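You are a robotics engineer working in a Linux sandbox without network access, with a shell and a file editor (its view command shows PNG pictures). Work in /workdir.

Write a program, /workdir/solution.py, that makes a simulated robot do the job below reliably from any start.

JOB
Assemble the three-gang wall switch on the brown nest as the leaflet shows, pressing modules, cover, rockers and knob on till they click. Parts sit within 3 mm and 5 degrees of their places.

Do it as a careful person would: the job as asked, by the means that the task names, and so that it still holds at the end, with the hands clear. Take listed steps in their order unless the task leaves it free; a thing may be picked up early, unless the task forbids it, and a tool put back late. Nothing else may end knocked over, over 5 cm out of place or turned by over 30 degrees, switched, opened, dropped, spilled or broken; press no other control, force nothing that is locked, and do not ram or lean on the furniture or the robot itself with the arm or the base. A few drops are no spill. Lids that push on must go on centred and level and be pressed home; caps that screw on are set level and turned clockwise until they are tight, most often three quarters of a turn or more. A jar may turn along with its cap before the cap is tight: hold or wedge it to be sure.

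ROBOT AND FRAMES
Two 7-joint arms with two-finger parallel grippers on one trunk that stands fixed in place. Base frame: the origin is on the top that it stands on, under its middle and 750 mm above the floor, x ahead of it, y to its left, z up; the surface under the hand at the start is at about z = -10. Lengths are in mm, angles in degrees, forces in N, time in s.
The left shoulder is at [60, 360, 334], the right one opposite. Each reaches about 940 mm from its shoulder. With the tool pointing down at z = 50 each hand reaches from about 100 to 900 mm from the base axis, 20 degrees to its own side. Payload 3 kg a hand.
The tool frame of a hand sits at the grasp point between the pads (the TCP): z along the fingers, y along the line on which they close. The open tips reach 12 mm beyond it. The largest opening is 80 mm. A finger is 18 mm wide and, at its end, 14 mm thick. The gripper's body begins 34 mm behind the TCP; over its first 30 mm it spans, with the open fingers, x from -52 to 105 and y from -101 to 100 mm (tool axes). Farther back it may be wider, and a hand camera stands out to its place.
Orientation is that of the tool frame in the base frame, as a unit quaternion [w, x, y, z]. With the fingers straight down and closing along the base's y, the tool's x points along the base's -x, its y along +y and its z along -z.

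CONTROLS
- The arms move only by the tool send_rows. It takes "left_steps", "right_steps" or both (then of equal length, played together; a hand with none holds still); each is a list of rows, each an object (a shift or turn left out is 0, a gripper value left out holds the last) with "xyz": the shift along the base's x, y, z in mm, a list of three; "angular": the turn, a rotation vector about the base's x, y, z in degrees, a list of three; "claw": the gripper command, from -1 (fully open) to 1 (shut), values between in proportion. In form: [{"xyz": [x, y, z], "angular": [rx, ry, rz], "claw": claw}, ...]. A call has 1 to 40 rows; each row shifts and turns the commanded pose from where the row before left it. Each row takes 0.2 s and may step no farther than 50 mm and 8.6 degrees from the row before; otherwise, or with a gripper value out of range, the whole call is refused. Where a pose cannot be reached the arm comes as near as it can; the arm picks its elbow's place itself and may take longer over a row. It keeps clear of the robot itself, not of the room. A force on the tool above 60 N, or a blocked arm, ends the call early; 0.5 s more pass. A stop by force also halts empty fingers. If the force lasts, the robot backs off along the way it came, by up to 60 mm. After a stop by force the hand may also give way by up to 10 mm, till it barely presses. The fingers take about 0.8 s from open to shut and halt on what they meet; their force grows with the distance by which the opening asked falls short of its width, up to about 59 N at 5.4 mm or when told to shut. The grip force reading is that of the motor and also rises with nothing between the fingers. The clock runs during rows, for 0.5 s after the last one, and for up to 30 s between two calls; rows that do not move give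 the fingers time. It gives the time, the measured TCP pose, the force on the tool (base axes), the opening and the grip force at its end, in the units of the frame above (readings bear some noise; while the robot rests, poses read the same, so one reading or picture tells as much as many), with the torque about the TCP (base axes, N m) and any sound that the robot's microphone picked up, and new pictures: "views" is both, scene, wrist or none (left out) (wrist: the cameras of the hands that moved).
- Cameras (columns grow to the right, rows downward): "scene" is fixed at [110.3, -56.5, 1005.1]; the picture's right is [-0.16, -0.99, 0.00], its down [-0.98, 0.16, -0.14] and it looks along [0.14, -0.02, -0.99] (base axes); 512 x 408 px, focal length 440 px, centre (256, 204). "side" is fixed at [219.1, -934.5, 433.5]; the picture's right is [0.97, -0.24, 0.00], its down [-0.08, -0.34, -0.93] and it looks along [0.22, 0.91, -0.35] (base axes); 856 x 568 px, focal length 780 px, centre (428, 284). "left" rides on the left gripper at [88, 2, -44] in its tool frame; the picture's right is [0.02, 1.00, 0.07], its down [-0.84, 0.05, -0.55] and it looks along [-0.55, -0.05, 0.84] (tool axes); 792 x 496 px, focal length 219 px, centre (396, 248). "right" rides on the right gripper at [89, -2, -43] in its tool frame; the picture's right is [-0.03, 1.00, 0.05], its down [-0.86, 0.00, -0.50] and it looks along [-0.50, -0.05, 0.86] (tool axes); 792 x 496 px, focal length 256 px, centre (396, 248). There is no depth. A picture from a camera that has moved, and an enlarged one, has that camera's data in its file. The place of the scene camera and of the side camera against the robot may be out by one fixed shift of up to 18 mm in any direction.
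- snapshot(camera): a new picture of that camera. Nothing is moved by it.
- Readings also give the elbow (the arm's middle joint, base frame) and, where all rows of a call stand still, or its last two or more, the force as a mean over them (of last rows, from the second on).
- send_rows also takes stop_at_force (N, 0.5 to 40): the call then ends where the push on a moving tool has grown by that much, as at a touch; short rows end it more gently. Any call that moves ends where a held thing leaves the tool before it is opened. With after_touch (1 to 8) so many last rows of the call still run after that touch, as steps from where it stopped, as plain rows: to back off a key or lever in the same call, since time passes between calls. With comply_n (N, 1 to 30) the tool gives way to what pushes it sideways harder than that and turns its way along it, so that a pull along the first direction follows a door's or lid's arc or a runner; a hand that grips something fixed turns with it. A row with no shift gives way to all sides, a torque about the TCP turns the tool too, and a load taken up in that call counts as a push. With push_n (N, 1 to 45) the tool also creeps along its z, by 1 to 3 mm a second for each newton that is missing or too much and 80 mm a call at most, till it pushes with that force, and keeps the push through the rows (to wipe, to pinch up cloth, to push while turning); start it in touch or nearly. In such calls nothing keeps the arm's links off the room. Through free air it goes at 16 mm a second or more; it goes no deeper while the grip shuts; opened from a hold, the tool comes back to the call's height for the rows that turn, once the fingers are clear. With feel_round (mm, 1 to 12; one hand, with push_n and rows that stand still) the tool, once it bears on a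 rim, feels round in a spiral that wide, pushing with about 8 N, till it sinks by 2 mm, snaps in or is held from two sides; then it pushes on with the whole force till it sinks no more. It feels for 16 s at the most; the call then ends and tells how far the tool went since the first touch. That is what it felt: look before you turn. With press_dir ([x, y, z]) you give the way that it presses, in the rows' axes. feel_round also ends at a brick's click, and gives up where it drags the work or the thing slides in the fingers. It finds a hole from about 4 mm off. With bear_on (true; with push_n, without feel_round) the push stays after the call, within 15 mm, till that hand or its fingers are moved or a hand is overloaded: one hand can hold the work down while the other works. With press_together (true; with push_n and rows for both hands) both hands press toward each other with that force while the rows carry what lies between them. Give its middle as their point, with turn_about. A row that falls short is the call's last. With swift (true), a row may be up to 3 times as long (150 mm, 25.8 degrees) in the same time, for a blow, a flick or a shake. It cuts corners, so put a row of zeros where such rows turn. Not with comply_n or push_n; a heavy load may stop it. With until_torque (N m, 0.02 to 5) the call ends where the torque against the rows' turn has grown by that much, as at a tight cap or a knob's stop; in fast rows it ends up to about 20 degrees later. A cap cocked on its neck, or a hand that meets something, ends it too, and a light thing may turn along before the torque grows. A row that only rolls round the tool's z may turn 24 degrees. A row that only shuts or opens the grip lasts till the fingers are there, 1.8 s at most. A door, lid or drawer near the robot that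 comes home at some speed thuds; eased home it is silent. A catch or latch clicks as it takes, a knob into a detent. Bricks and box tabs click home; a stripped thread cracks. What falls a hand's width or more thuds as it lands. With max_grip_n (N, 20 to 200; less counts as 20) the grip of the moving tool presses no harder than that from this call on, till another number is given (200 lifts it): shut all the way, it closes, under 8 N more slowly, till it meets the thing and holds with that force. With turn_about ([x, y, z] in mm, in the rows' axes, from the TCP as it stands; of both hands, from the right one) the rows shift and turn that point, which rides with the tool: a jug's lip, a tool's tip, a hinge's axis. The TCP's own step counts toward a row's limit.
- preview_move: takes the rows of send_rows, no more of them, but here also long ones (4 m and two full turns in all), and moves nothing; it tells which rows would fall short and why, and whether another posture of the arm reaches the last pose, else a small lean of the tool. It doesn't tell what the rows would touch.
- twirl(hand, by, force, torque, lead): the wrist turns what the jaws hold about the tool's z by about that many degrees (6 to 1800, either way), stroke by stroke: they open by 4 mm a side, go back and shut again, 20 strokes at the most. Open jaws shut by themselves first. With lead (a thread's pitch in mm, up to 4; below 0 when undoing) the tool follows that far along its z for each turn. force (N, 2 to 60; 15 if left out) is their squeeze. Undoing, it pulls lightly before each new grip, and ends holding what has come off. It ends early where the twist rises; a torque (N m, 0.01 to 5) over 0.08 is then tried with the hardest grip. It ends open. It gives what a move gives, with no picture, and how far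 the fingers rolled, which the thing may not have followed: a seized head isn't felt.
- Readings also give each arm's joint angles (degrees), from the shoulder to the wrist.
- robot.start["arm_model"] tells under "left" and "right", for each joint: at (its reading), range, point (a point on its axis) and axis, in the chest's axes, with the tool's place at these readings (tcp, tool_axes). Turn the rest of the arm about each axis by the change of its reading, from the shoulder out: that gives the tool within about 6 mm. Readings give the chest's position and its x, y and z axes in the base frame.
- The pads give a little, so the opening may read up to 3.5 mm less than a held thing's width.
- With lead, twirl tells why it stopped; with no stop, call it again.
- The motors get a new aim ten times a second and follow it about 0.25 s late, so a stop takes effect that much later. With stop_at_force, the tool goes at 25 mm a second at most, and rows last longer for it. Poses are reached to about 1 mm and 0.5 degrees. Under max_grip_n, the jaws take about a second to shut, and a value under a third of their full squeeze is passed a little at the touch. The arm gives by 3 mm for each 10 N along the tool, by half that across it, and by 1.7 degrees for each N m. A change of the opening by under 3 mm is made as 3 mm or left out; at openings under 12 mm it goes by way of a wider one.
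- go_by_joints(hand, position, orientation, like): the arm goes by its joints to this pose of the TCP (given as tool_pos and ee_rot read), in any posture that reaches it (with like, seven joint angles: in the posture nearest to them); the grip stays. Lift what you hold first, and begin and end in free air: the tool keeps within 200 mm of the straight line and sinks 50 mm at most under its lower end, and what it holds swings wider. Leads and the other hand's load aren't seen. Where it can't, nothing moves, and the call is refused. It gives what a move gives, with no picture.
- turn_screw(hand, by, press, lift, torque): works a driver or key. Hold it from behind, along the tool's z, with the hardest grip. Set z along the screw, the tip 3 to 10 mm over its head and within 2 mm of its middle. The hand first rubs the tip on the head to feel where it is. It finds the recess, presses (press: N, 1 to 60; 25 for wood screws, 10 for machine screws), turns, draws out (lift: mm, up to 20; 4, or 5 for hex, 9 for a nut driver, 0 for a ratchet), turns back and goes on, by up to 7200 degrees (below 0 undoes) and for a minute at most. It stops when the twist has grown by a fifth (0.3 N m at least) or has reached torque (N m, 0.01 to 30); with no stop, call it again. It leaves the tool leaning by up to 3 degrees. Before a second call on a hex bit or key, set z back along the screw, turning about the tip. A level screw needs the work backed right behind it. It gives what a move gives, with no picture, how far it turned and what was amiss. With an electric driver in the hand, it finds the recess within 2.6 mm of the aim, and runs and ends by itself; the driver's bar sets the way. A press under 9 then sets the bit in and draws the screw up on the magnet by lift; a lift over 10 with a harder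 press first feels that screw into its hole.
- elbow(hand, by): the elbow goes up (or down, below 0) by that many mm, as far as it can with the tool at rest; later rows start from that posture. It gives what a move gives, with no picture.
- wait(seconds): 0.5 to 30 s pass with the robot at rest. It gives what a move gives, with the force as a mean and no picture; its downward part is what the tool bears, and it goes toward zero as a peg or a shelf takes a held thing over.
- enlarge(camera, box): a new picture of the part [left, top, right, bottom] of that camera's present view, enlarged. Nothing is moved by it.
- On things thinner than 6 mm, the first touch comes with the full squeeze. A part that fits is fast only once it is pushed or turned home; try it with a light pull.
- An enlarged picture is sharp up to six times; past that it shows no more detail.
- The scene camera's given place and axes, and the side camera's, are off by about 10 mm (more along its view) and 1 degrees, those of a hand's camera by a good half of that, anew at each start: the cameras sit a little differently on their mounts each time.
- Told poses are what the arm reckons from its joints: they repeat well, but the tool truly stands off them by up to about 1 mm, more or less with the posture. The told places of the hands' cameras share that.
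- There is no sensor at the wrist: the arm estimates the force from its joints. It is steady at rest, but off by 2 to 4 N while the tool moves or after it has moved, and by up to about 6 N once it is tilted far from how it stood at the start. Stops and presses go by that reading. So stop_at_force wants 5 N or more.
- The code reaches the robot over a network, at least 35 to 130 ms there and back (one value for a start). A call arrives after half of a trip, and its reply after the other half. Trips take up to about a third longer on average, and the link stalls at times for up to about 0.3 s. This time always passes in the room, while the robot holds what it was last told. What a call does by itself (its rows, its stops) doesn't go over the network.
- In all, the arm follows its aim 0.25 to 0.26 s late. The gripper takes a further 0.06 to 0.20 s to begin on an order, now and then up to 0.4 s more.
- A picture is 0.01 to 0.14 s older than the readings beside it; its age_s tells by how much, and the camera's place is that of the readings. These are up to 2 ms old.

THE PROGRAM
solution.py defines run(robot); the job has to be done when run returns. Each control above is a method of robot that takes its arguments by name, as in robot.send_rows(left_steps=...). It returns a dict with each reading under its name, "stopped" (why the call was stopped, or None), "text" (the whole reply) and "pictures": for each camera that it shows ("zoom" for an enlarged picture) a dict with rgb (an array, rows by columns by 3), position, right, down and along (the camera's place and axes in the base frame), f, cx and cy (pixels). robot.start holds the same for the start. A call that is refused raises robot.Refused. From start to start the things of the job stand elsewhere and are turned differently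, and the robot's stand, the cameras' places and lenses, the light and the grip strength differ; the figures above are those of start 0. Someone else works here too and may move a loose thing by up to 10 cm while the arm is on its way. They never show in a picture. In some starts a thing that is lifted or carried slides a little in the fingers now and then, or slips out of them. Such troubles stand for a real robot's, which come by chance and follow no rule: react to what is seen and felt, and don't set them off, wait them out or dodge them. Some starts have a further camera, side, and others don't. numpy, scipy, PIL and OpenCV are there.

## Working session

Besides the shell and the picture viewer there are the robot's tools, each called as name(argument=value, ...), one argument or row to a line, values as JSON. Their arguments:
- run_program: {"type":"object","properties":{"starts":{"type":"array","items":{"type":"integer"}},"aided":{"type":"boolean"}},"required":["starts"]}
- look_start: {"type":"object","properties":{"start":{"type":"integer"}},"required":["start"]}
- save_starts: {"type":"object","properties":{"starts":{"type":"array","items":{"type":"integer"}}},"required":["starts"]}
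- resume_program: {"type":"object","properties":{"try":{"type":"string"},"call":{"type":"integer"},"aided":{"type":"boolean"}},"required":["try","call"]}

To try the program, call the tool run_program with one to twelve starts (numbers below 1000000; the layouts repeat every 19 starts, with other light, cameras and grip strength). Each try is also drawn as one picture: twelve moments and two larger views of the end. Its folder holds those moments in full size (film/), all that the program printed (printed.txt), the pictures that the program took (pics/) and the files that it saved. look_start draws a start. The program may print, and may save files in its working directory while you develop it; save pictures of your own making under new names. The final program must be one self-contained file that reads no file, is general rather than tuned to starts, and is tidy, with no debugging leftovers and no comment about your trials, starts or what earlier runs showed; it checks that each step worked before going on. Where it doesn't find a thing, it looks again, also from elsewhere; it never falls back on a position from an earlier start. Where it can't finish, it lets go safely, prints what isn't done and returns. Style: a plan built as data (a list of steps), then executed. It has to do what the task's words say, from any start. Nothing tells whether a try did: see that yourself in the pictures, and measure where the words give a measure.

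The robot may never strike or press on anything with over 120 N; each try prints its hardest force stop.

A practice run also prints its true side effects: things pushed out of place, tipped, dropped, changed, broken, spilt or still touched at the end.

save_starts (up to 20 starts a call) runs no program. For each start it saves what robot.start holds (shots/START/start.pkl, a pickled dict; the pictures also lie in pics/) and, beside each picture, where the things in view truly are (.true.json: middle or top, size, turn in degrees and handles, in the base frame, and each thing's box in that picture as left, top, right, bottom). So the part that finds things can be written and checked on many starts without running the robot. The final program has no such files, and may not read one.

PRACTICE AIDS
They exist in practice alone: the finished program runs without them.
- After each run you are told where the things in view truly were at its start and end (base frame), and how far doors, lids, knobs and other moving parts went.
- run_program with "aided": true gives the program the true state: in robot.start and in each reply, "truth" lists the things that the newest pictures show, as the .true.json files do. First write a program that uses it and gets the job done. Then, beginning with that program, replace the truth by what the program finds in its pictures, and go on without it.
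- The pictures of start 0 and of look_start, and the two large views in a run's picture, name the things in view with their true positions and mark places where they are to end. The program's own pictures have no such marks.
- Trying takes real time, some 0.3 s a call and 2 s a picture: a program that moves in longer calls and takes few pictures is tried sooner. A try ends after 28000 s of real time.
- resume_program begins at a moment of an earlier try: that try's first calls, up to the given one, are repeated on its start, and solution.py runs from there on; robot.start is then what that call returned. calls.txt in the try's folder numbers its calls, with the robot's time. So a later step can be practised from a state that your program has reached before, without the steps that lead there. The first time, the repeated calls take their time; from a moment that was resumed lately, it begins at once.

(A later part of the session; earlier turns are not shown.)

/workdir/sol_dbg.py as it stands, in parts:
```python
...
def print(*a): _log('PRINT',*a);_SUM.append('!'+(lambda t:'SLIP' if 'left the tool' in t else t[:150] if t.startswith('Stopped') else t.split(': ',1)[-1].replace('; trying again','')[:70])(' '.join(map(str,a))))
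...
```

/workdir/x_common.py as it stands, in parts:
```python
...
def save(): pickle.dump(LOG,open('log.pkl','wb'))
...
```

run_program(
  starts=[323000,342002,361007,380008,399009,418011],
)

```text
start 323000: the program ran to its end; ended at 806 s after 675 calls; force stops 0; side effects: none; picture: runs/076_start323000/film.png
truly, at the start (base frame, mm): grid frame middle [268.0, 83.0, 5.0], turned -84.0 degrees; light switch module middle [226.0, -328.0, 0.0], turned 81.0 degrees; dimmer module middle [471.0, -25.0, 1.0], turned -121.0 degrees; heater switch module middle [538.0, -270.0, 0.0], turned 139.0 degrees; cover frame middle [167.0, -153.0, -5.0], turned 119.0 degrees; white rocker middle [490.0, -249.0, -5.0], turned -18.0 degrees; red rocker middle [437.0, -72.0, -5.0], turned -44.0 degrees; dimmer knob middle [159.0, -267.0, -3.0], turned 29.0 degrees; switch leaflet middle [629.0, 33.0, 125.0], turned -82.0 degrees; boxed wall switch middle [651.0, -420.0, 88.0], turned -54.0 degrees; switch bench bin middle [625.0, 350.0, 20.0], turned -83.0 degrees; boxed wall switch middle [653.0, -419.0, 49.0], turned -57.0 degrees; boxed wall switch middle [654.0, -418.0, 10.0], turned -60.0 degrees; strip leaflet middle [936.0, 11.0, 125.0], turned 87.0 degrees
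truly, at the end (base frame, mm): grid frame middle [345.0, -80.0, 24.0], turned -84.0 degrees; light switch module middle [343.0, -59.0, 22.0], turned 96.0 degrees; dimmer module middle [345.0, -80.0, 28.0], turned 96.0 degrees; heater switch module middle [347.0, -101.0, 22.0], turned 95.0 degrees; cover frame middle [345.0, -80.0, 28.0], turned 96.0 degrees; white rocker middle [343.0, -59.0, 35.0], turned -84.0 degrees; red rocker middle [347.0, -101.0, 35.0], turned -85.0 degrees; dimmer knob middle [345.0, -80.0, 43.0], turned -97.0 degrees

start 342002: the program crashed; ended at 28 s after 25 calls; force stops 0; side effects: none; picture: runs/076_start342002/film.png
truly, at the start (base frame, mm): grid frame middle [235.0, 166.0, 7.0], turned -95.0 degrees; light switch module middle [464.0, -96.0, 4.0], turned -48.0 degrees; dimmer module middle [440.0, -320.0, 4.0], turned 154.0 degrees; heater switch module middle [383.0, -50.0, 4.0], turned 165.0 degrees; cover frame middle [375.0, 156.0, -2.0], turned 9.0 degrees; white rocker middle [220.0, -210.0, -3.0], turned 159.0 degrees; red rocker middle [160.0, -57.0, -3.0], turned 92.0 degrees; dimmer knob middle [204.0, -92.0, 0.0], turned 69.0 degrees; boxed wall switch middle [650.0, -406.0, 88.0], turned -41.0 degrees; switch leaflet middle [601.0, 22.0, 117.0], turned -87.0 degrees; boxed wall switch middle [651.0, -405.0, 50.0], turned -44.0 degrees; switch bench bin middle [533.0, 394.0, 23.0], turned -43.0 degrees; boxed wall switch middle [652.0, -403.0, 12.0], turned -47.0 degrees; strip leaflet middle [932.0, 72.0, 117.0], turned 89.0 degrees
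truly, at the end (base frame, mm): grid frame middle [235.0, 166.0, 7.0], turned -95.0 degrees; light switch module middle [464.0, -96.0, 4.0], turned -48.0 degrees; dimmer module middle [440.0, -320.0, 4.0], turned 154.0 degrees; heater switch module middle [383.0, -50.0, 4.0], turned 165.0 degrees; cover frame middle [375.0, 156.0, -2.0], turned 9.0 degrees; white rocker middle [220.0, -210.0, -3.0], turned 159.0 degrees; red rocker middle [160.0, -57.0, -3.0], turned 92.0 degrees; dimmer knob middle [204.0, -92.0, 0.0], turned 69.0 degrees; boxed wall switch middle [650.0, -406.0, 88.0], turned -41.0 degrees; switch bench bin middle [533.0, 394.0, 23.0], turned -43.0 degrees; boxed wall switch middle [651.0, -405.0, 50.0], turned -44.0 degrees; boxed wall switch middle [652.0, -403.0, 12.0], turned -47.0 degrees
Stopped because the right camera does not show its fingers. Not fitted: cover frame, grid frame, dimmer module, heater module, light module, red rocker, knob, white rocker.
Traceback (most recent call last):
  File "solution.py", line 2174, in run
    job.arms.park()
    ~~~~~~~~~~~~~^^
  File "solution.py", line 1369, in park
    while not self.go(hand, hand.parking):
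              ~~~~~~~^^^^^^^^^^^^^^^^^^^^
  File "solution.py", line 1354, in go
    way = self.way(hand, hand.reading("joint angles"), pose, above, tips, lift)
  File "solution.py", line 1321, in way
    relief, body = self.bench.relief(floor=UNSEEN), np.vstack([HAND_POINTS, tips])
                   ~~~~~~~~~~~~~~~~~^^^^^^^^^^^^^^
  File "solution.py", line 1233, in relief
    heights = np.maximum(self.ground, np.float32(self.table + floor))
TypeError: '>=' not supported between instances of 'NoneType' and 'float'

start 361007: the program ran to its end; ended at 909 s after 695 calls; force stops 1, the hardest at 112 N; side effects: none; picture: runs/076_start361007/film.png
truly, at the start (base frame, mm): grid frame middle [284.0, 61.0, 13.0], turned -96.0 degrees; light switch module middle [420.0, -28.0, 9.0], turned 10.0 degrees; dimmer module middle [332.0, -298.0, 9.0], turned -157.0 degrees; heater switch module middle [220.0, -386.0, 9.0], turned -112.0 degrees; cover frame middle [416.0, 76.0, 4.0], turned -65.0 degrees; white rocker middle [239.0, -259.0, 3.0], turned -86.0 degrees; red rocker middle [296.0, -445.0, 3.0], turned 115.0 degrees; dimmer knob middle [151.0, -204.0, 5.0], turned 14.0 degrees; switch leaflet middle [615.0, -136.0, 140.0], turned -94.0 degrees; boxed wall switch middle [564.0, -558.0, 91.0], turned -145.0 degrees; boxed wall switch middle [565.0, -559.0, 54.0], turned -148.0 degrees; boxed wall switch middle [566.0, -561.0, 17.0], turned -151.0 degrees
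truly, at the end (base frame, mm): grid frame middle [326.0, -114.0, 34.0], turned -96.0 degrees; light switch module middle [329.0, -92.0, 32.0], turned 85.0 degrees; dimmer module middle [326.0, -114.0, 37.0], turned 84.0 degrees; heater switch module middle [324.0, -136.0, 32.0], turned -96.0 degrees; cover frame middle [326.0, -114.0, 38.0], turned -96.0 degrees; white rocker middle [329.0, -92.0, 45.0], turned -95.0 degrees; red rocker middle [324.0, -136.0, 45.0], turned -96.0 degrees; dimmer knob middle [326.0, -114.0, 53.0], turned 26.0 degrees; boxed wall switch middle [564.0, -558.0, 91.0], turned -145.0 degrees
heater module: there is no way to carry it; trying again
heater module: there is no way to carry it; trying again

start 380008: the program ran to its end; ended at 759 s after 630 calls; force stops 0; side effects: none; picture: runs/076_start380008/film.png
truly, at the start (base frame, mm): grid frame middle [290.0, 150.0, 13.0], turned -87.0 degrees; light switch module middle [255.0, -178.0, 9.0], turned -3.0 degrees; dimmer module middle [378.0, -241.0, 9.0], turned -113.0 degrees; heater switch module middle [282.0, -325.0, 9.0], turned -123.0 degrees; cover frame middle [419.0, 130.0, 4.0], turned -128.0 degrees; white rocker middle [447.0, -90.0, 3.0], turned -71.0 degrees; red rocker middle [433.0, -368.0, 3.0], turned 64.0 degrees; dimmer knob middle [217.0, -58.0, 5.0], turned 29.0 degrees; boxed wall switch middle [655.0, -386.0, 92.0], turned -99.0 degrees; boxed wall switch middle [657.0, -386.0, 54.0], turned -102.0 degrees; switch leaflet middle [649.0, -31.0, 141.0], turned -89.0 degrees; boxed wall switch middle [659.0, -386.0, 17.0], turned -105.0 degrees; switch bench bin middle [636.0, 350.0, 29.0], turned -88.0 degrees
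truly, at the end (base frame, mm): grid frame middle [358.0, -17.0, 33.0], turned -87.0 degrees; light switch module middle [357.0, 4.0, 31.0], turned 93.0 degrees; dimmer module middle [358.0, -17.0, 36.0], turned 93.0 degrees; heater switch module middle [359.0, -39.0, 31.0], turned -87.0 degrees; cover frame middle [358.0, -17.0, 37.0], turned -87.0 degrees; white rocker middle [357.0, 4.0, 44.0], turned -87.0 degrees; red rocker middle [359.0, -39.0, 44.0], turned 93.0 degrees; dimmer knob middle [358.0, -17.0, 52.0], turned 69.0 degrees
dimmer module: stopped in row 5 (right hand): the held thing left the tool; the commanded pose is now the measured one; trying again

start 399009: the program ran to its end; ended at 754 s after 640 calls; force stops 0; side effects: none; picture: runs/076_start399009/film.png
truly, at the start (base frame, mm): grid frame middle [270.0, 188.0, 9.0], turned -84.0 degrees; light switch module middle [134.0, -180.0, 5.0], turned 86.0 degrees; dimmer module middle [312.0, -180.0, 5.0], turned 7.0 degrees; heater switch module middle [502.0, -274.0, 5.0], turned -20.0 degrees; cover frame middle [388.0, 194.0, 0.0], turned -44.0 degrees; white rocker middle [281.0, -294.0, -1.0], turned 62.0 degrees; red rocker middle [270.0, 2.0, -1.0], turned 164.0 degrees; dimmer knob middle [375.0, -79.0, 1.0], turned 3.0 degrees; boxed wall switch middle [688.0, -254.0, 91.0], turned -87.0 degrees; switch leaflet middle [649.0, 56.0, 117.0], turned -81.0 degrees; boxed wall switch middle [690.0, -254.0, 52.0], turned -90.0 degrees; switch bench bin middle [582.0, 433.0, 24.0], turned -29.0 degrees; boxed wall switch middle [692.0, -254.0, 14.0], turned -93.0 degrees
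truly, at the end (base frame, mm): grid frame middle [348.0, 26.0, 30.0], turned -84.0 degrees; light switch module middle [346.0, 48.0, 28.0], turned 97.0 degrees; dimmer module middle [349.0, 26.0, 33.0], turned -84.0 degrees; heater switch module middle [351.0, 3.0, 28.0], turned -83.0 degrees; cover frame middle [348.0, 26.0, 34.0], turned -84.0 degrees; white rocker middle [346.0, 48.0, 42.0], turned 97.0 degrees; red rocker middle [351.0, 3.0, 41.0], turned 97.0 degrees; dimmer knob middle [349.0, 25.0, 49.0], turned -6.0 degrees

start 418011: the program ran to its end; ended at 799 s after 646 calls; force stops 0; side effects: none; picture: runs/076_start418011/film.png
truly, at the start (base frame, mm): grid frame middle [231.0, 128.0, 8.0], turned -88.0 degrees; light switch module middle [348.0, -168.0, 4.0], turned -149.0 degrees; dimmer module middle [192.0, 41.0, 4.0], turned -65.0 degrees; heater switch module middle [345.0, -238.0, 4.0], turned -163.0 degrees; cover frame middle [366.0, 255.0, -1.0], turned -101.0 degrees; white rocker middle [183.0, -370.0, -2.0], turned -64.0 degrees; red rocker middle [202.0, -101.0, -2.0], turned -30.0 degrees; dimmer knob middle [161.0, -174.0, 0.0], turned -42.0 degrees; switch leaflet middle [575.0, -65.0, 120.0], turned -68.0 degrees; switch bench bin middle [510.0, 385.0, 23.0], turned -124.0 degrees; boxed wall switch middle [625.0, -351.0, 95.0], turned -85.0 degrees; boxed wall switch middle [627.0, -351.0, 55.0], turned -88.0 degrees; boxed wall switch middle [629.0, -351.0, 14.0], turned -91.0 degrees; switch bench bin middle [523.0, 605.0, 23.0], turned -112.0 degrees
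truly, at the end (base frame, mm): grid frame middle [305.0, -28.0, 29.0], turned -83.0 degrees; light switch module middle [303.0, -6.0, 27.0], turned 97.0 degrees; dimmer module middle [305.0, -28.0, 32.0], turned 97.0 degrees; heater switch module middle [308.0, -50.0, 27.0], turned -83.0 degrees; cover frame middle [305.0, -28.0, 33.0], turned -83.0 degrees; white rocker middle [303.0, -6.0, 40.0], turned -83.0 degrees; red rocker middle [308.0, -50.0, 40.0], turned -83.0 degrees; dimmer knob middle [305.0, -28.0, 48.0], turned -48.0 degrees
```

run_program(
  starts=[437012,456013,475015,494016,513017,532018],
)

```text
start 437012: the program ran to its end; ended at 883 s after 674 calls; force stops 0; side effects: none; picture: runs/077_start437012/film.png
truly, at the start (base frame, mm): grid frame middle [312.0, 143.0, 11.0], turned -87.0 degrees; light switch module middle [268.0, -245.0, 7.0], turned -146.0 degrees; dimmer module middle [387.0, -261.0, 7.0], turned -38.0 degrees; heater switch module middle [443.0, -171.0, 7.0], turned 106.0 degrees; cover frame middle [471.0, 225.0, 2.0], turned -130.0 degrees; white rocker middle [298.0, 57.0, 1.0], turned -93.0 degrees; red rocker middle [332.0, -341.0, 1.0], turned 174.0 degrees; dimmer knob middle [454.0, 89.0, 3.0], turned 5.0 degrees; boxed wall switch middle [620.0, -397.0, 86.0], turned -95.0 degrees; boxed wall switch middle [622.0, -397.0, 50.0], turned -98.0 degrees; switch leaflet middle [652.0, -57.0, 136.0], turned -92.0 degrees; boxed wall switch middle [624.0, -397.0, 15.0], turned -101.0 degrees; switch bench bin middle [707.0, 286.0, 27.0], turned -80.0 degrees
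truly, at the end (base frame, mm): grid frame middle [365.0, -37.0, 31.0], turned -96.0 degrees; light switch module middle [367.0, -16.0, 29.0], turned 85.0 degrees; dimmer module middle [365.0, -37.0, 34.0], turned -96.0 degrees; heater switch module middle [363.0, -58.0, 29.0], turned -96.0 degrees; cover frame middle [365.0, -37.0, 34.0], turned 84.0 degrees; white rocker middle [367.0, -16.0, 42.0], turned -95.0 degrees; red rocker middle [363.0, -58.0, 42.0], turned 84.0 degrees; dimmer knob middle [365.0, -37.0, 49.0], turned 59.0 degrees
cover frame: stopped (left hand): the held thing left the tool; the commanded pose is now the measured one; trying again

start 456013: the program ran to its end; ended at 686 s after 598 calls; force stops 0; side effects: none; picture: runs/077_start456013/film.png
truly, at the start (base frame, mm): grid frame middle [286.0, 156.0, 10.0], turned -90.0 degrees; light switch module middle [372.0, -311.0, 6.0], turned -39.0 degrees; dimmer module middle [240.0, -113.0, 7.0], turned 46.0 degrees; heater switch module middle [149.0, 141.0, 6.0], turned -162.0 degrees; cover frame middle [427.0, 142.0, 1.0], turned -102.0 degrees; white rocker middle [397.0, -178.0, 0.0], turned 108.0 degrees; red rocker middle [184.0, -13.0, 0.0], turned -34.0 degrees; dimmer knob middle [249.0, -264.0, 3.0], turned 102.0 degrees; boxed wall switch middle [646.0, -346.0, 86.0], turned -72.0 degrees; switch leaflet middle [639.0, 44.0, 119.0], turned -94.0 degrees; boxed wall switch middle [647.0, -345.0, 50.0], turned -75.0 degrees; boxed wall switch middle [649.0, -345.0, 14.0], turned -78.0 degrees; switch bench bin middle [590.0, 381.0, 26.0], turned -109.0 degrees; switch bench bin middle [647.0, 585.0, 26.0], turned -77.0 degrees; strip leaflet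 middle [939.0, 17.0, 119.0], turned 100.0 degrees
truly, at the end (base frame, mm): grid frame middle [345.0, -14.0, 31.0], turned -90.0 degrees; light switch module middle [345.0, 8.0, 29.0], turned 90.0 degrees; dimmer module middle [345.0, -15.0, 35.0], turned -90.0 degrees; heater switch module middle [345.0, -37.0, 29.0], turned -91.0 degrees; cover frame middle [345.0, -14.0, 35.0], turned -90.0 degrees; white rocker middle [345.0, 8.0, 43.0], turned 90.0 degrees; red rocker middle [345.0, -37.0, 43.0], turned -91.0 degrees; dimmer knob middle [345.0, -15.0, 51.0], turned 132.0 degrees

start 475015: the program ran to its end; ended at 838 s after 665 calls; force stops 0; side effects: none; picture: runs/077_start475015/film.png
truly, at the start (base frame, mm): grid frame middle [192.0, 179.0, 6.0], turned -96.0 degrees; light switch module middle [156.0, -11.0, 3.0], turned -109.0 degrees; dimmer module middle [276.0, -81.0, 3.0], turned 109.0 degrees; heater switch module middle [239.0, -140.0, 3.0], turned 80.0 degrees; cover frame middle [354.0, 229.0, -3.0], turned 107.0 degrees; white rocker middle [386.0, 23.0, -4.0], turned 161.0 degrees; red rocker middle [371.0, -157.0, -4.0], turned -2.0 degrees; dimmer knob middle [280.0, -297.0, -1.0], turned 21.0 degrees; boxed wall switch middle [604.0, -372.0, 88.0], turned -121.0 degrees; switch leaflet middle [545.0, 74.0, 133.0], turned -87.0 degrees; boxed wall switch middle [606.0, -373.0, 49.0], turned -124.0 degrees; boxed wall switch middle [608.0, -374.0, 11.0], turned -127.0 degrees; switch bench bin middle [577.0, 430.0, 22.0], turned -73.0 degrees; strip bench bin middle [852.0, -323.0, 22.0], turned 120.0 degrees; strip leaflet middle [867.0, 80.0, 133.0], turned 100.0 degrees
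truly, at the end (base frame, mm): grid frame middle [265.0, 12.0, 28.0], turned -87.0 degrees; light switch module middle [264.0, 34.0, 26.0], turned 93.0 degrees; dimmer module middle [265.0, 12.0, 31.0], turned 93.0 degrees; heater switch module middle [266.0, -11.0, 26.0], turned -88.0 degrees; cover frame middle [265.0, 12.0, 32.0], turned 93.0 degrees; white rocker middle [264.0, 34.0, 40.0], turned 93.0 degrees; red rocker middle [266.0, -11.0, 40.0], turned 92.0 degrees; dimmer knob middle [265.0, 11.0, 48.0], turned 25.0 degrees
light module: it is not where it was; trying again

start 494016: the program ran to its end; ended at 905 s after 718 calls; force stops 0; side effects: none; picture: runs/077_start494016/film.png
truly, at the start (base frame, mm): grid frame middle [328.0, 93.0, 14.0], turned -97.0 degrees; light switch module middle [238.0, -301.0, 10.0], turned 24.0 degrees; dimmer module middle [452.0, -13.0, 10.0], turned -86.0 degrees; heater switch module middle [283.0, 14.0, 10.0], turned -5.0 degrees; cover frame middle [478.0, 102.0, 5.0], turned -142.0 degrees; white rocker middle [213.0, -120.0, 4.0], turned -172.0 degrees; red rocker middle [273.0, -67.0, 4.0], turned -102.0 degrees; dimmer knob middle [480.0, -127.0, 6.0], turned 43.0 degrees; boxed wall switch middle [579.0, -475.0, 88.0], turned -129.0 degrees; switch leaflet middle [645.0, -90.0, 134.0], turned -93.0 degrees; boxed wall switch middle [580.0, -476.0, 52.0], turned -132.0 degrees; boxed wall switch middle [582.0, -478.0, 17.0], turned -135.0 degrees; switch bench bin middle [669.0, 277.0, 30.0], turned -99.0 degrees; switch bench bin middle [764.0, 499.0, 30.0], turned -86.0 degrees
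truly, at the end (base frame, mm): grid frame middle [367.0, -82.0, 34.0], turned -97.0 degrees; light switch module middle [370.0, -61.0, 32.0], turned 83.0 degrees; dimmer module middle [367.0, -82.0, 38.0], turned -97.0 degrees; heater switch module middle [365.0, -104.0, 32.0], turned -97.0 degrees; cover frame middle [367.0, -82.0, 38.0], turned -97.0 degrees; white rocker middle [370.0, -61.0, 46.0], turned -97.0 degrees; red rocker middle [365.0, -104.0, 46.0], turned -97.0 degrees; dimmer knob middle [367.0, -82.0, 53.0], turned 42.0 degrees
light module: it is not where it was; trying again
white rocker: stopped in row 3 (right hand): the held thing left the tool; the commanded pose is now the measured one; trying again

start 513017: the program ran to its end; ended at 823 s after 692 calls; force stops 0; side effects: none; picture: runs/077_start513017/film.png
truly, at the start (base frame, mm): grid frame middle [286.0, 111.0, 10.0], turned -83.0 degrees; light switch module middle [365.0, 130.0, 6.0], turned -55.0 degrees; dimmer module middle [286.0, -187.0, 6.0], turned 53.0 degrees; heater switch module middle [432.0, -192.0, 6.0], turned 160.0 degrees; cover frame middle [420.0, 245.0, 1.0], turned 153.0 degrees; white rocker middle [525.0, -59.0, 0.0], turned -12.0 degrees; red rocker middle [460.0, -34.0, 0.0], turned 139.0 degrees; dimmer knob middle [525.0, -216.0, 3.0], turned -172.0 degrees; boxed wall switch middle [670.0, -354.0, 90.0], turned -117.0 degrees; switch leaflet middle [654.0, -61.0, 121.0], turned -90.0 degrees; boxed wall switch middle [672.0, -355.0, 53.0], turned -120.0 degrees; boxed wall switch middle [674.0, -356.0, 15.0], turned -123.0 degrees; switch bench bin middle [645.0, 392.0, 26.0], turned -92.0 degrees
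truly, at the end (base frame, mm): grid frame middle [366.0, -51.0, 30.0], turned -83.0 degrees; light switch module middle [364.0, -30.0, 28.0], turned 97.0 degrees; dimmer module middle [366.0, -51.0, 35.0], turned -83.0 degrees; heater switch module middle [369.0, -73.0, 28.0], turned -83.0 degrees; cover frame middle [366.0, -51.0, 34.0], turned 97.0 degrees; white rocker middle [364.0, -30.0, 42.0], turned 97.0 degrees; red rocker middle [369.0, -73.0, 42.0], turned 97.0 degrees; dimmer knob middle [366.0, -51.0, 50.0], turned -164.0 degrees
red rocker: it is not where it was; trying again

start 532018: the program ran to its end; ended at 700 s after 583 calls; force stops 0; side effects: none; picture: runs/077_start532018/film.png
truly, at the start (base frame, mm): grid frame middle [281.0, 49.0, 5.0], turned -90.0 degrees; light switch module middle [324.0, -378.0, 1.0], turned 157.0 degrees; dimmer module middle [458.0, -177.0, 1.0], turned -32.0 degrees; heater switch module middle [333.0, -246.0, 1.0], turned -55.0 degrees; cover frame middle [417.0, 107.0, -4.0], turned -7.0 degrees; white rocker middle [145.0, -155.0, -5.0], turned -143.0 degrees; red rocker middle [219.0, -107.0, -5.0], turned -178.0 degrees; dimmer knob middle [440.0, -253.0, -3.0], turned 93.0 degrees; boxed wall switch middle [642.0, -521.0, 90.0], turned -34.0 degrees; boxed wall switch middle [643.0, -519.0, 50.0], turned -37.0 degrees; boxed wall switch middle [644.0, -517.0, 10.0], turned -40.0 degrees; switch leaflet middle [616.0, -176.0, 128.0], turned -93.0 degrees; switch bench bin middle [603.0, 285.0, 20.0], turned -34.0 degrees
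truly, at the end (base frame, mm): grid frame middle [341.0, -121.0, 26.0], turned -90.0 degrees; light switch module middle [342.0, -99.0, 24.0], turned 90.0 degrees; dimmer module middle [341.0, -121.0, 29.0], turned 89.0 degrees; heater switch module middle [341.0, -144.0, 24.0], turned -90.0 degrees; cover frame middle [341.0, -121.0, 30.0], turned -90.0 degrees; white rocker middle [342.0, -99.0, 37.0], turned -90.0 degrees; red rocker middle [341.0, -143.0, 38.0], turned -90.0 degrees; dimmer knob middle [341.0, -121.0, 45.0], turned 24.0 degrees
dimmer module: stopped (right hand): the held thing left the tool; the commanded pose is now the measured one; trying again
```

```bash
cd /workdir && wc -l src/*.py && cat src/f_hand.py && ls runs/076_start342002 runs/076_start342002/pics && cat runs/076_start342002/printed.txt runs/076_start342002/calls.txt
```

```text
   208 src/a_geom.py
   213 src/b_shapes.py
   206 src/c_fit.py
   164 src/d_colour.py
   101 src/e_chain.py
   236 src/f_hand.py
   128 src/g_bench.py
   298 src/h_plan.py
   256 src/i_scout.py
   365 src/j_job.py
  2175 total
# ----------------------------------------------------------------------------------------------
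# The hands and their cameras
# ----------------------------------------------------------------------------------------------

TIP, PAD_MIDDLE = 11.94, 3.25


class Trouble(Exception):
    """Something did not go as planned."""


class Refusal(Trouble):
    """The robot would not carry out a call."""


class Link:
    """The robot's controls, its latest readings and the number of clicks that it has heard."""

    def __init__(self, robot):
        self.robot, self.readings, self.clicks = robot, dict(robot.start), 0

    def call(self, control, **arguments):
        try:
            reply = getattr(self.robot, control)(**arguments)
        except self.robot.Refused as refusal:
            raise Refusal(f"{control} was refused: {refusal}") from refusal
        self.readings.update(reply)
        self.clicks += any(sound in str(reply.get("heard")) for sound in ("snap", "click"))
        return reply


def camera_pose(picture):
    return frame(picture["position"], [picture[axis] for axis in ("right", "down", "along")])


def finger_poses(opening):
    return [turn(z=yaw) @ shift(y=opening / 2) for yaw in (0, 180)]


def finger_points(opening):
    tip = lattice(np.linspace(-8.7, 8.7, 7), np.linspace(0, 14.36, 6), [TIP]).reshape(-1, 3)
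    points = np.vstack([tip, FINGER.points, FINGER.edge_samples[0][::7], KNUCKLE.points])
    return np.vstack([apply(pose, points) for pose in finger_poses(opening)])


def row(a, b):
    return {"xyz": (b[:3, 3] - a[:3, 3]).tolist(), "angular": turn_between(a, b).tolist()}


def apart(a, b):
    """How far two poses lie apart, a degree counting as a millimetre."""
    return max(norm(a[:3, 3] - b[:3, 3]), norm(turn_between(a, b)))


class Hand:
    def __init__(self, link, side):
        self.link, self.side = link, side
        start = link.readings
        self.chain = Chain(start["arm_model"][side], frame(start["chest position"], start["chest axes"]))
        self.shoulder = self.chain.points[0]
        outward = np.sign(self.shoulder[1])
        self.parking = pointing(self.shoulder + [190, 260 * outward, 46], 45 * outward)
        postures, _ = self.chain.solve(self.parking[None])
        balls = self.chain.bulk(postures)[1][np.abs(postures[:, 2]).argmin()]
        self.parked_arm = np.vstack([balls, self.shoulder + [58, -39 * outward, 0]])    # with the shoulder joint's end
        self.lens = start["pictures"][side]
        self.told_mount = self.mount = inv(self.pose) @ camera_pose(self.lens)
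        self.casts, self.mat = {side: 0.0, "zoom": 0.0}, None
        self.shunned = []   # tool poses that did not work out
        self.trail = []     # the postures from which the arm has swung

    def reading(self, name):
        return np.array(self.link.readings[f"{self.side}_{name}"])

    @property
    def pose(self):
        return frame(self.reading("tool_pos"), Rotation.from_quat(np.roll(self.reading("ee_rot"), -1)).as_matrix().T)

    @property
    def opening(self):
        return float(self.reading("width"))

    def send(self, rows, **options):
        """Plays the rows and tells why they were stopped, if they were."""
        for first in range(0, len(rows), 40):
            reply = self.link.call("send_rows", **{f"{self.side}_steps": rows[first:first + 40]}, **options)
            if reply["stopped"]:
                return reply["stopped"]
        return None

    def rows(self, poses, pace):
        rows = []
        for a, b in itertools.pairwise([self.pose, *poses]):
            count = int(max(norm(b[:3, 3] - a[:3, 3]) / pace, norm(turn_between(a, b)) / 8.4)) + 1
            rows += [row(a, blend(a, b, 1 / count))] * count
        return rows

    def move(self, *poses, pace=35, within=2.0):
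        """Goes through the poses in free air and comes to rest at the last one."""
        stopped = self.send(self.rows(poses, pace) + [{}])
        for _ in range(3):
            if stopped or apart(self.pose, poses[-1]) <= within:
                break
            stopped = self.send(self.rows(poses[-1:], pace))
        if stopped:
            raise Trouble(stopped)
        if apart(self.pose, poses[-1]) > within + 2:
            raise Trouble(f"the {self.side} hand fell short of its aim")

    def line_up(self, pose, points, within):
        """Corrects the hand till these points of the tool frame stand right over where the pose has them."""
        for tolerance in np.linspace(within, 2.2 * within, 12):
            if norm((apply(pose, points) - apply(self.pose, points))[:, :2]).max() < tolerance:
                return
            self.send([row(self.pose, blend(self.pose, shift(z=self.pose[2, 3] - pose[2, 3]) @ pose, 0.8))])

    def feel_toward(self, poses, pace, force):
        """Goes through the poses till the push has grown by that force; tells whether it touched."""
        return self.send(self.rows(poses, pace), stop_at_force=force) is not None

    def push_down(self, force, floor, drag=0.0):
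        """Goes down slowly, yielding sideways, till something clicks or the push or the height is reached.

        drag: a level shift to make as soon as the tool bears on something.
        """
        clicks, at_rest, push = self.link.clicks, self.reading("ft_force"), np.zeros(3)
        for _ in range(40):
            if self.link.clicks > clicks or push[2] > force or self.pose[2, 3] < floor + 0.5:
                return
            aside = 0.06 * push[:2] * (push[2] > 8)
            if push[2] > 4:
                aside, drag = aside + drag, 0.0
            if self.send([{"xyz": (np.append(aside, max(floor - self.pose[2, 3], -1.6)) / 4).tolist()}] * 4):
                return
            push = self.reading("ft_force") - at_rest

    def rise(self, height):
        self.send(self.rows([shift(z=height) @ self.pose], 20))

    def swing(self, postures, stride):
        """Goes straight up to the first posture and by its joints through the others. Tells whether it could."""
        first, last = self.chain.state(postures[[0, -1]])[0]
        if apart(self.pose, first) > 10:
            self.move(first, pace=20, within=np.inf)
        if apart(self.pose, first) < 15:
            for start, goal in itertools.pairwise(postures):
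                if not self.hop(start, goal, stride):
                    break
        return apart(self.pose, last) < 15

    def hop(self, start, goal, stride):
        """Goes from one posture to another and tells whether it could.

        A hop that is far or is refused is made by halves, and at last by rows.
        """
        span, middle, tool = np.abs(goal - start).max(), (start + goal) / 2, self.chain.tool_at(goal)
        if span < 70 and apart(self.pose, tool) < stride:
            here = self.reading("joint angles")
            quaternion = np.roll(Rotation.from_matrix(tool[:3, :3]).as_quat(), 1)
            with suppress(Refusal):
                reply = self.link.call("go_by_joints", hand=self.side, position=tool[:3, 3].tolist(),
                                       orientation=quaternion.tolist(), like=goal.tolist())
                self.trail.append(here)
                if reply["stopped"]:
                    raise Trouble(reply["stopped"])
                return True
        if span > 12:
            return self.hop(start, middle, stride) and self.hop(middle, goal, stride)
        self.move(tool, pace=15, within=np.inf)
        return apart(self.pose, tool) < 15

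    def can_reach(self, pose):
        preview = self.link.call("preview_move", **{f"{self.side}_steps": self.rows([pose], 30)})
        return "every row is in reach" in preview["text"]

    def set_opening(self, opening):
        if abs(opening - self.opening) > 1:
            self.send([{"claw": float(np.clip(1 - opening / 40, -1, 1))}, {}], max_grip_n=30)

    def holds(self):
        """Whether something stays between the shut fingers."""
        self.send([{}] * 5)
        return self.opening > 3

    def screens(self):
        fingers = [(shape, self.pose @ pose) for pose in finger_poses(self.opening) for shape in (FINGER, KNUCKLE)]
        return [*fingers, (PALM, self.pose)]

    def view(self, picture, tool, cast=0.0):
        return View(picture["rgb"], tool @ self.mount, picture["f"], (picture["cx"] - 0.5, picture["cy"] - 0.5),
                    self.screens(), cast, self.mat)

    def look(self, points=None, margin=0.0):
        """A new view from the hand's camera, enlarged to these points and a margin if they are given."""
        if points is None:
            name, reply = self.side, self.link.call("snapshot", camera=self.side)
        else:
            whole = self.view(self.lens, self.pose)
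            pixels = whole.project(np.vstack([points + margin * way for way in (*np.eye(3), *-np.eye(3))]))
            pixels = np.clip(pixels, 0, whole.size)
            half = whole.size / 2 * np.clip((np.ptp(pixels, axis=0) / whole.size).max(), 1 / 6, 1)
            centre = np.clip((pixels.min(0) + pixels.max(0)) / 2, half, whole.size - half)
            corners = np.concatenate([centre - half, centre + half]).round().astype(int).tolist()
            name, reply = "zoom", self.link.call("enlarge", camera=self.side, box=corners)
        picture = reply["pictures"][name]
        return self.view(picture, camera_pose(picture) @ inv(self.told_mount), self.casts[name])

    def calibrate(self):
        """Finds how the camera truly sits, and its colour cast, from the fingers seen against the mat."""
        sights = []
        for opening, groups in ((80, (slice(0, 1), slice(1, 2))), (30, (slice(0, 2),))):
            self.set_opening(opening)
            fingers = finger_poses(self.opening)
            for group in groups:
                view = self.look(np.vstack([apply(self.pose @ pose, FINGER.points) for pose in fingers[group]]), 14)
                view.pose, view.screens = np.eye(4), []
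                sights += [(view, FINGER, lambda by, pose=pose: inv(nudge(self.told_mount, by)) @ pose)
                           for pose in fingers]
        correction, quality = align(sights, (14, 14, 14, 1.2, 1.2, 1.2, 0), 14)
        if quality < 0.45:
            return False
        self.mount = nudge(self.told_mount, correction)
        whole, part = self.look(), sights[-1][0]
        part.pose = whole.pose
        pixels = lattice(*(np.arange(0.0, length, 3) for length in whole.size)).reshape(-1, 2)
        white = np.any([render(whole, FINGER, self.pose @ pose, pixels) > 0 for pose in fingers], 0)
        whole.cast = np.median(whole.tones(pixels[white]), 0)
        tones = whole.tones(pixels)
        mat = np.median(tones[(tones[:, 0] < -0.15) & (tones[:, 0] + tones[:, 1] < -0.25)], 0)
        whole.cast[2] += mat[2]
        same_pixels = whole.project(part.pose[:3, 3] + part.rays(pixels))
        self.casts = {self.side: whole.cast, "zoom": np.median(part.tones(pixels) - whole.tones(same_pixels), 0)}
        self.mat = mat[:2]
        return True


runs/076_start342002:
calls.txt
film
film.png
pics
printed.txt
solution.py

runs/076_start342002/pics:
000_left.json
000_left.png
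000_right.json
000_right.png
000_scene.json
000_scene.png
000_side.json
000_side.png
004_zoom.json
004_zoom.png
005_zoom.json
005_zoom.png
008_zoom.json
008_zoom.png
009_left.json
009_left.png
011_zoom.json
011_zoom.png
012_zoom.json
012_zoom.png
015_zoom.json
015_zoom.png
018_zoom.json
018_zoom.png
019_zoom.json
019_zoom.png
022_zoom.json
022_zoom.png
025_zoom.json
025_zoom.png
026_zoom.json
026_zoom.png
029_zoom.json
029_zoom.png
Stopped because the right camera does not show its fingers. Not fitted: cover frame, grid frame, dimmer module, heater module, light module, red rocker, knob, white rocker.
Traceback (most recent call last):
  File "solution.py", line 2174, in run
    job.arms.park()
    ~~~~~~~~~~~~~^^
  File "solution.py", line 1369, in park
    while not self.go(hand, hand.parking):
              ~~~~~~~^^^^^^^^^^^^^^^^^^^^
  File "solution.py", line 1354, in go
    way = self.way(hand, hand.reading("joint angles"), pose, above, tips, lift)
  File "solution.py", line 1321, in way
    relief, body = self.bench.relief(floor=UNSEEN), np.vstack([HAND_POINTS, tips])
                   ~~~~~~~~~~~~~~~~~^^^^^^^^^^^^^^
  File "solution.py", line 1233, in relief
    heights = np.maximum(self.ground, np.float32(self.table + floor))
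TypeError: '>=' not supported between instances of 'NoneType' and 'float'
1 1.2 s send_rows
2 2.3 s send_rows
3 4.7 s send_rows
4 4.7 s enlarge
5 4.8 s enlarge
6 7.8 s send_rows
7 7.8 s enlarge
8 8.3 s snapshot
9 10.5 s send_rows
10 10.6 s enlarge
11 10.6 s enlarge
12 13.6 s send_rows
13 13.6 s enlarge
14 15.6 s send_rows
15 17.1 s send_rows
16 17.2 s enlarge
17 17.2 s enlarge
18 20.2 s send_rows
19 20.2 s enlarge
20 23.0 s send_rows
21 24.5 s send_rows
22 24.6 s enlarge
23 24.6 s enlarge
24 27.6 s send_rows
25 27.6 s enlarge
```

```bash
cd /workdir && cat src/c_fit.py && grep -n "calibrate" -B14 -A14 src/i_scout.py src/j_job.py && python3 -c "
from PIL import Image
import glob
fs=['000_right','011_zoom','012_zoom','015_zoom','018_zoom','019_zoom','022_zoom','025_zoom','026_zoom','029_zoom','004_zoom','008_zoom']
W=Image.new('RGB',(528*3,331*4))
for i,f in enumerate(fs):
    im=Image.open(f'runs/076_start342002/pics/{f}.png').convert('RGB'); print(im.size)
    W.paste(im.resize((528,331)),(528*(i%3),331*(i//3)))
W.save('v/c.png')
"
```

```text
# ----------------------------------------------------------------------------------------------
# Fitting shapes to pictures
# ----------------------------------------------------------------------------------------------


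class View:
    """A picture with its camera's pose (x right, y down, z ahead), the shapes that screen parts of it,
    its colour cast and the tint that the mat has in it."""

    def __init__(self, rgb, pose, focal, centre, screens=(), cast=0.0, mat=None):
        self.rgb, self.pose, self.focal, self.cast, self.mat = rgb, pose, focal, cast, mat
        self.centre, self.screens = np.array(centre, float), list(screens)
        self.size = np.array(rgb.shape[1::-1])
        self.slopes = {}

    def project(self, points):
        seen = apply(inv(self.pose), points)
        return self.centre + self.focal * seen[..., :2] / np.maximum(seen[..., 2:], 1e-3)

    def rays(self, pixels):
        flat = (np.asarray(pixels, float) - self.centre) / self.focal
        return np.concatenate([flat, np.ones_like(flat[..., :1])], -1) @ self.pose[:3, :3].T

    def on_level(self, pixels, z):
        rays = self.rays(pixels)
        return self.pose[:3, 3] + rays * (z - self.pose[2, 3]) / np.minimum(rays[..., 2:], -1e-3)

    def pixels_per_mm(self, point):
        return self.focal / max(apply(inv(self.pose), point)[2], 1.0)

    def contains(self, pixels, margin=0):
        return np.all((pixels >= margin) & (pixels <= self.size - 1 - margin), -1)

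    def hidden(self, points, screens):
        covered = np.zeros(len(points), bool)
        for shape, pose in screens:
            origin = apply(inv(pose), self.pose[:3, 3])
            rays = apply(inv(pose), points) - origin
            near = norm(np.cross(rays, shape.middle - origin)) < shape.radius * norm(rays)
            if near.any():
                covered[near] |= shape.cast(origin, rays[near])[0] < 1 - 0.3 / norm(rays[near])
        return covered

    @cached_property
    def smooth(self):
        return cv2.GaussianBlur(self.rgb.astype(np.float32), (0, 0), np.clip(self.focal / 800, 0.6, 1.5))

    def tones(self, pixels):
        """Red over green, blue over green and lightness, as logarithms, less the camera's cast."""
        columns, rows = np.moveaxis(np.clip(pixels + 0.5, 0, self.size - 1).astype(int), -1, 0)
        channels = np.moveaxis(self.smooth[rows, columns] + 4, -1, 0)
        red, green, blue = np.log(np.maximum(channels, 0.22 * channels.max(0)))
        return np.stack([red - green, blue - green, (red + green + blue) / 3], -1) - self.cast

    def slope(self, blur):
        """The colour steps along the picture's columns and rows, at this blur in pixels."""
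        if blur not in self.slopes:
            tone = np.log(cv2.GaussianBlur(self.rgb.astype(np.float32), (0, 0), 0.7) + 20)
            tone = cv2.GaussianBlur(tone, (0, 0), blur)
            gain = np.hypot(blur, 1.0) * 2.5 / 8
            self.slopes = dict(list(self.slopes.items())[-2:])  # each takes much memory
            self.slopes[blur] = [gain * cv2.Sobel(tone, cv2.CV_32F, *axis) for axis in ((1, 0), (0, 1))]
        return self.slopes[blur]


def trace(view, shape, pose, pixels):
    """For each pixel, the depth at which it shows the shape and the index of that solid; or inf and -1."""
    back = inv(pose)
    origin, rays = apply(back, view.pose[:3, 3]), view.rays(pixels) @ back[:3, :3].T
    near = norm(np.cross(rays, shape.middle - origin)) < shape.radius * norm(rays)
    depths, solids = np.full(near.shape, np.inf), np.full(near.shape, -1)
    if near.any():
        depths[near], solids[near] = shape.cast(origin, rays[near])
    return depths, np.where(np.isfinite(depths), solids, -1)


def render(view, shape, pose, pixels):
    return trace(view, shape, pose, pixels)[1]


def sample(image, pixels):
    pixels = pixels.astype(np.float32)
    return cv2.remap(image, pixels[..., 0], pixels[..., 1], cv2.INTER_LINEAR)


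class EdgeProbe:
    """The edges that one view shows across the visible edges of a shape at a supposed pose."""

    def __init__(self, view, shape, pose, reach, grain):
        self.view = view
        points, tangents, normals = shape.edge_samples
        facing = np.einsum("nij,nj->ni", normals, apply(inv(pose), view.pose[:3, 3]) - points) > 0
        rim = facing[:, 0] != facing[:, 1]
        bend = np.einsum("ni,ni->n", normals[:, 0], normals[:, 1])
        world = apply(pose, points)
        use = (rim | (bend < 0.9)) & view.contains(view.project(world), 4)
        others = [screen for screen in view.screens if screen[0] is not shape]
        use[use] = ~view.hidden(world[use], [(shape, pose), *others])
        self.index = np.flatnonzero(use)
        self.points = points[use]
        if not use.any():
            return
        self.pixels = view.project(world[use])
        along = view.project(apply(pose, self.points + 0.1 * tangents[use])) - self.pixels
        self.scale = view.pixels_per_mm(apply(pose, shape.middle))
        self.weight = np.clip(norm(along) / (0.1 * self.scale), 0.05, 1)
        along /= norm(along)[:, None] + 1e-9
        self.across = along[:, ::-1] * [1, -1]
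        sides = [render(view, shape, pose, self.pixels + side * self.scale * self.across) for side in (-0.2, 0.2)]
        self.weight *= np.where(np.minimum(*sides) < 0, 1.0, 0.4)
        blur = max(0.7, round(2 * grain * self.scale) / 2)
        pace = max(0.5, blur / 2)
        count = int(reach * self.scale / pace) + 3
        self.pace = pace / self.scale
        self.offsets = np.arange(-count, count + 1) * self.pace
        line = self.pixels[:, None] + self.scale * self.offsets[:, None] * self.across[:, None]
        taps = np.linspace(-0.4, 0.4, 5) * shape.spacing * self.scale
        dx, dy = (np.mean([sample(image, line + tap * along[:, None]) for tap in taps], 0)
                  for image in view.slope(blur))
        step, skew = (norm(dx * way[:, None, :1] + dy * way[:, None, 1:]) for way in (self.across, along))
        before, after = np.roll(step, 1, 1), np.roll(step, -1, 1)
        peak = (step > before) & (step >= after)
        peak[:, [0, -1]] = False
        strength = step ** 2 / (step ** 2 + 0.12 ** 2) * np.clip(1 - 4 * (skew / (step + 1e-6)) ** 2, 0, 1)
        self.strength = np.where(peak, strength, 0)
        bow = np.minimum(before - 2 * step + after, -1e-6)
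        self.places = self.offsets + self.pace * np.clip((before - after) / (2 * bow), -0.5, 0.5)

    def moves(self, pose):
        """How far each sample moves across its edge if the shape has this pose."""
        pixels = self.view.project(apply(pose, self.points))
        return np.einsum("ni,ni->n", pixels - self.pixels, self.across) / self.scale

    def scores(self, slope, tries, width):
        """For each tried correction, how near and how clear the edges are once it has moved the samples."""
        taps = np.arange(-int(3 * width / self.pace), int(3 * width / self.pace) + 1) * self.pace
        support = self.weight[:, None] * np.exp(ndimage.grey_dilation(
            np.log(self.strength + 1e-3), mode="nearest", structure=-0.5 * (taps[None] / width) ** 2))
        support[:, [0, -1]] = 0
        scores = []
        for batch in np.array_split(tries, 16):
            cell = ((slope @ batch.T - self.offsets[0]) / self.pace + 0.5).astype(int)
            scores.append(np.take_along_axis(support, cell.clip(0, support.shape[1] - 1), 1).sum(0))
        return np.concatenate(scores)

    def nearest(self, moves, width):
        """The likeliest edge for each sample: its offset and its support."""
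        support = self.strength * np.exp(-0.5 * ((self.places - moves[:, None]) / width) ** 2)
        best = (np.arange(len(moves)), support.argmax(1))
        return self.places[best], support[best]


def align(sights, spread, reach):
    """Finds the small correction that best lays shapes' edges onto the edges in pictures.

    sights: (view, shape, function from the correction to the shape's pose) for each shape seen.
    spread: how large each entry of the correction may be; reach: how far edges may be off, in mm.
    Returns the correction and the share of the edges that the pictures bear out.
    """
    return max((align_within(sights, np.array(spread, float), share, share * reach) for share in (0.25, 1)),
               key=lambda fit: fit[1])


def align_within(sights, spread, share, reach):
    """Searches that share of the spread at random, then refines the best correction in ever finer stages."""
    free = np.flatnonzero(spread)
    value, quality = np.zeros(len(spread)), 0.0
    random = np.random.default_rng(0)
    for stage, span in enumerate((reach, max(reach / 3, 1.0), 1.0)):
        probes, slopes = [], []
        for view, shape, pose_at in sights:
            probe = EdgeProbe(view, shape, pose_at(value), span, min(span / 8, 0.1 + span / 25))
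            if len(probe.points):
                probes.append(probe)
                slopes.append(np.stack([100 * probe.moves(pose_at(value + 0.01 * spread * unit))
                                        for unit in np.eye(len(spread))[free]], 1))
        if not probes:
            return value, 0.0
        slope, weight = np.vstack(slopes), np.concatenate([probe.weight for probe in probes])
        fine = max(0.2, 0.8 / max(probe.scale for probe in probes))
        change = np.zeros(len(free))
        if stage == 0:
            tries = np.vstack([change, random.uniform(-share, share, (int(4000 * share), len(free)))])
            for width, scatter in ((span / 5, 0.25), (span / 7, 0.15), (span / 10, 0.08), (span / 14, 0)):
                score = sum(probe.scores(part, tries, max(width, fine)) for probe, part in zip(probes, slopes))
                best = tries[np.argsort(-score)[:30]]
                change = best[0]
                tries = np.vstack([best, np.repeat(best, 50, 0)
                                   + random.normal(0, share * scatter, (1500, len(free)))])
        for width in np.geomspace(max(span / 8, 1.5 * fine), max(span / 16, fine), 6):
            found = [probe.nearest(part @ change, width) for probe, part in zip(probes, slopes)]
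            places, support = (np.concatenate(column) for column in zip(*found))
            trust = slope.T * (weight * support / (4 * width ** 2))
            change = np.linalg.solve(trust @ slope + np.eye(len(free)),
                                     trust @ places - value[free] / spread[free])
            quality = weight @ support / weight.sum()
        value[free] += change * spread[free]
    return value, quality


def fit_pose(views, shape, pose, spread, reach):
    """The pose near the given one at which the views show the shape, and how well they do."""
    value, quality = align([(view, shape, lambda by: nudge(pose, by)) for view in views], spread, reach)
    return nudge(pose, value), quality


src/j_job.py-39-class Job:
src/j_job.py-40-    def __init__(self, robot):
src/j_job.py-41-        self.link = Link(robot)
src/j_job.py-42-        self.arms = Arms(self.link)
src/j_job.py-43-        self.bench, self.scout, self.planner = self.arms.bench, Scout(self.arms), Planner(self.arms)
src/j_job.py-44-        self.plan, self.load = [], None
src/j_job.py-45-
src/j_job.py-46-    def get_ready(self):
src/j_job.py-47-        """Calibrates the cameras high over the bench, maps it and feels for the table's height."""
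src/j_job.py-48-        for hand in self.arms.hands:
src/j_job.py-49-            hand.move(shift(-30, 0, 390 - hand.pose[2, 3]) @ hand.pose, within=5)
src/j_job.py-50-        for hand in self.arms.hands:
src/j_job.py-51-            for yaw in (0, 30, -30):
src/j_job.py-52-                hand.move(pointing(hand.shoulder + [340, 0, 46], yaw, 55), within=5)
src/j_job.py:53:                if hand.calibrate():
src/j_job.py-54-                    break
src/j_job.py-55-            else:
src/j_job.py-56-                raise Trouble(f"the {hand.side} camera does not show its fingers")
src/j_job.py-57-        self.arms.left.move(self.arms.left.parking, within=5)
src/j_job.py-58-        self.scout.survey()
src/j_job.py-59-        self.feel_table()
src/j_job.py-60-
src/j_job.py-61-    def feel_table(self):
src/j_job.py-62-        bench = self.bench
src/j_job.py-63-        room = VOXEL * ndimage.distance_transform_edt(bench.bare)
src/j_job.py-64-        cost = norm(COARSE_PLACES - [350, -100]) + 10 * np.maximum(60 - room, 0)
src/j_job.py-65-        spots = COARSE_PLACES.reshape(-1, 2)[np.argsort(cost, None)[:600:20]]
src/j_job.py-66-        poses = [pointing((*spot, bench.table + TIP + 50)) for spot in spots]
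src/j_job.py-67-        self.arms.go_to_any(poses, np.linspace(0, 2, len(poses)))
(792, 496)
(792, 496)
(792, 496)
(792, 496)
(792, 496)
(792, 496)
(792, 496)
(792, 496)
(792, 496)
(792, 496)
(792, 496)
(792, 496)
```

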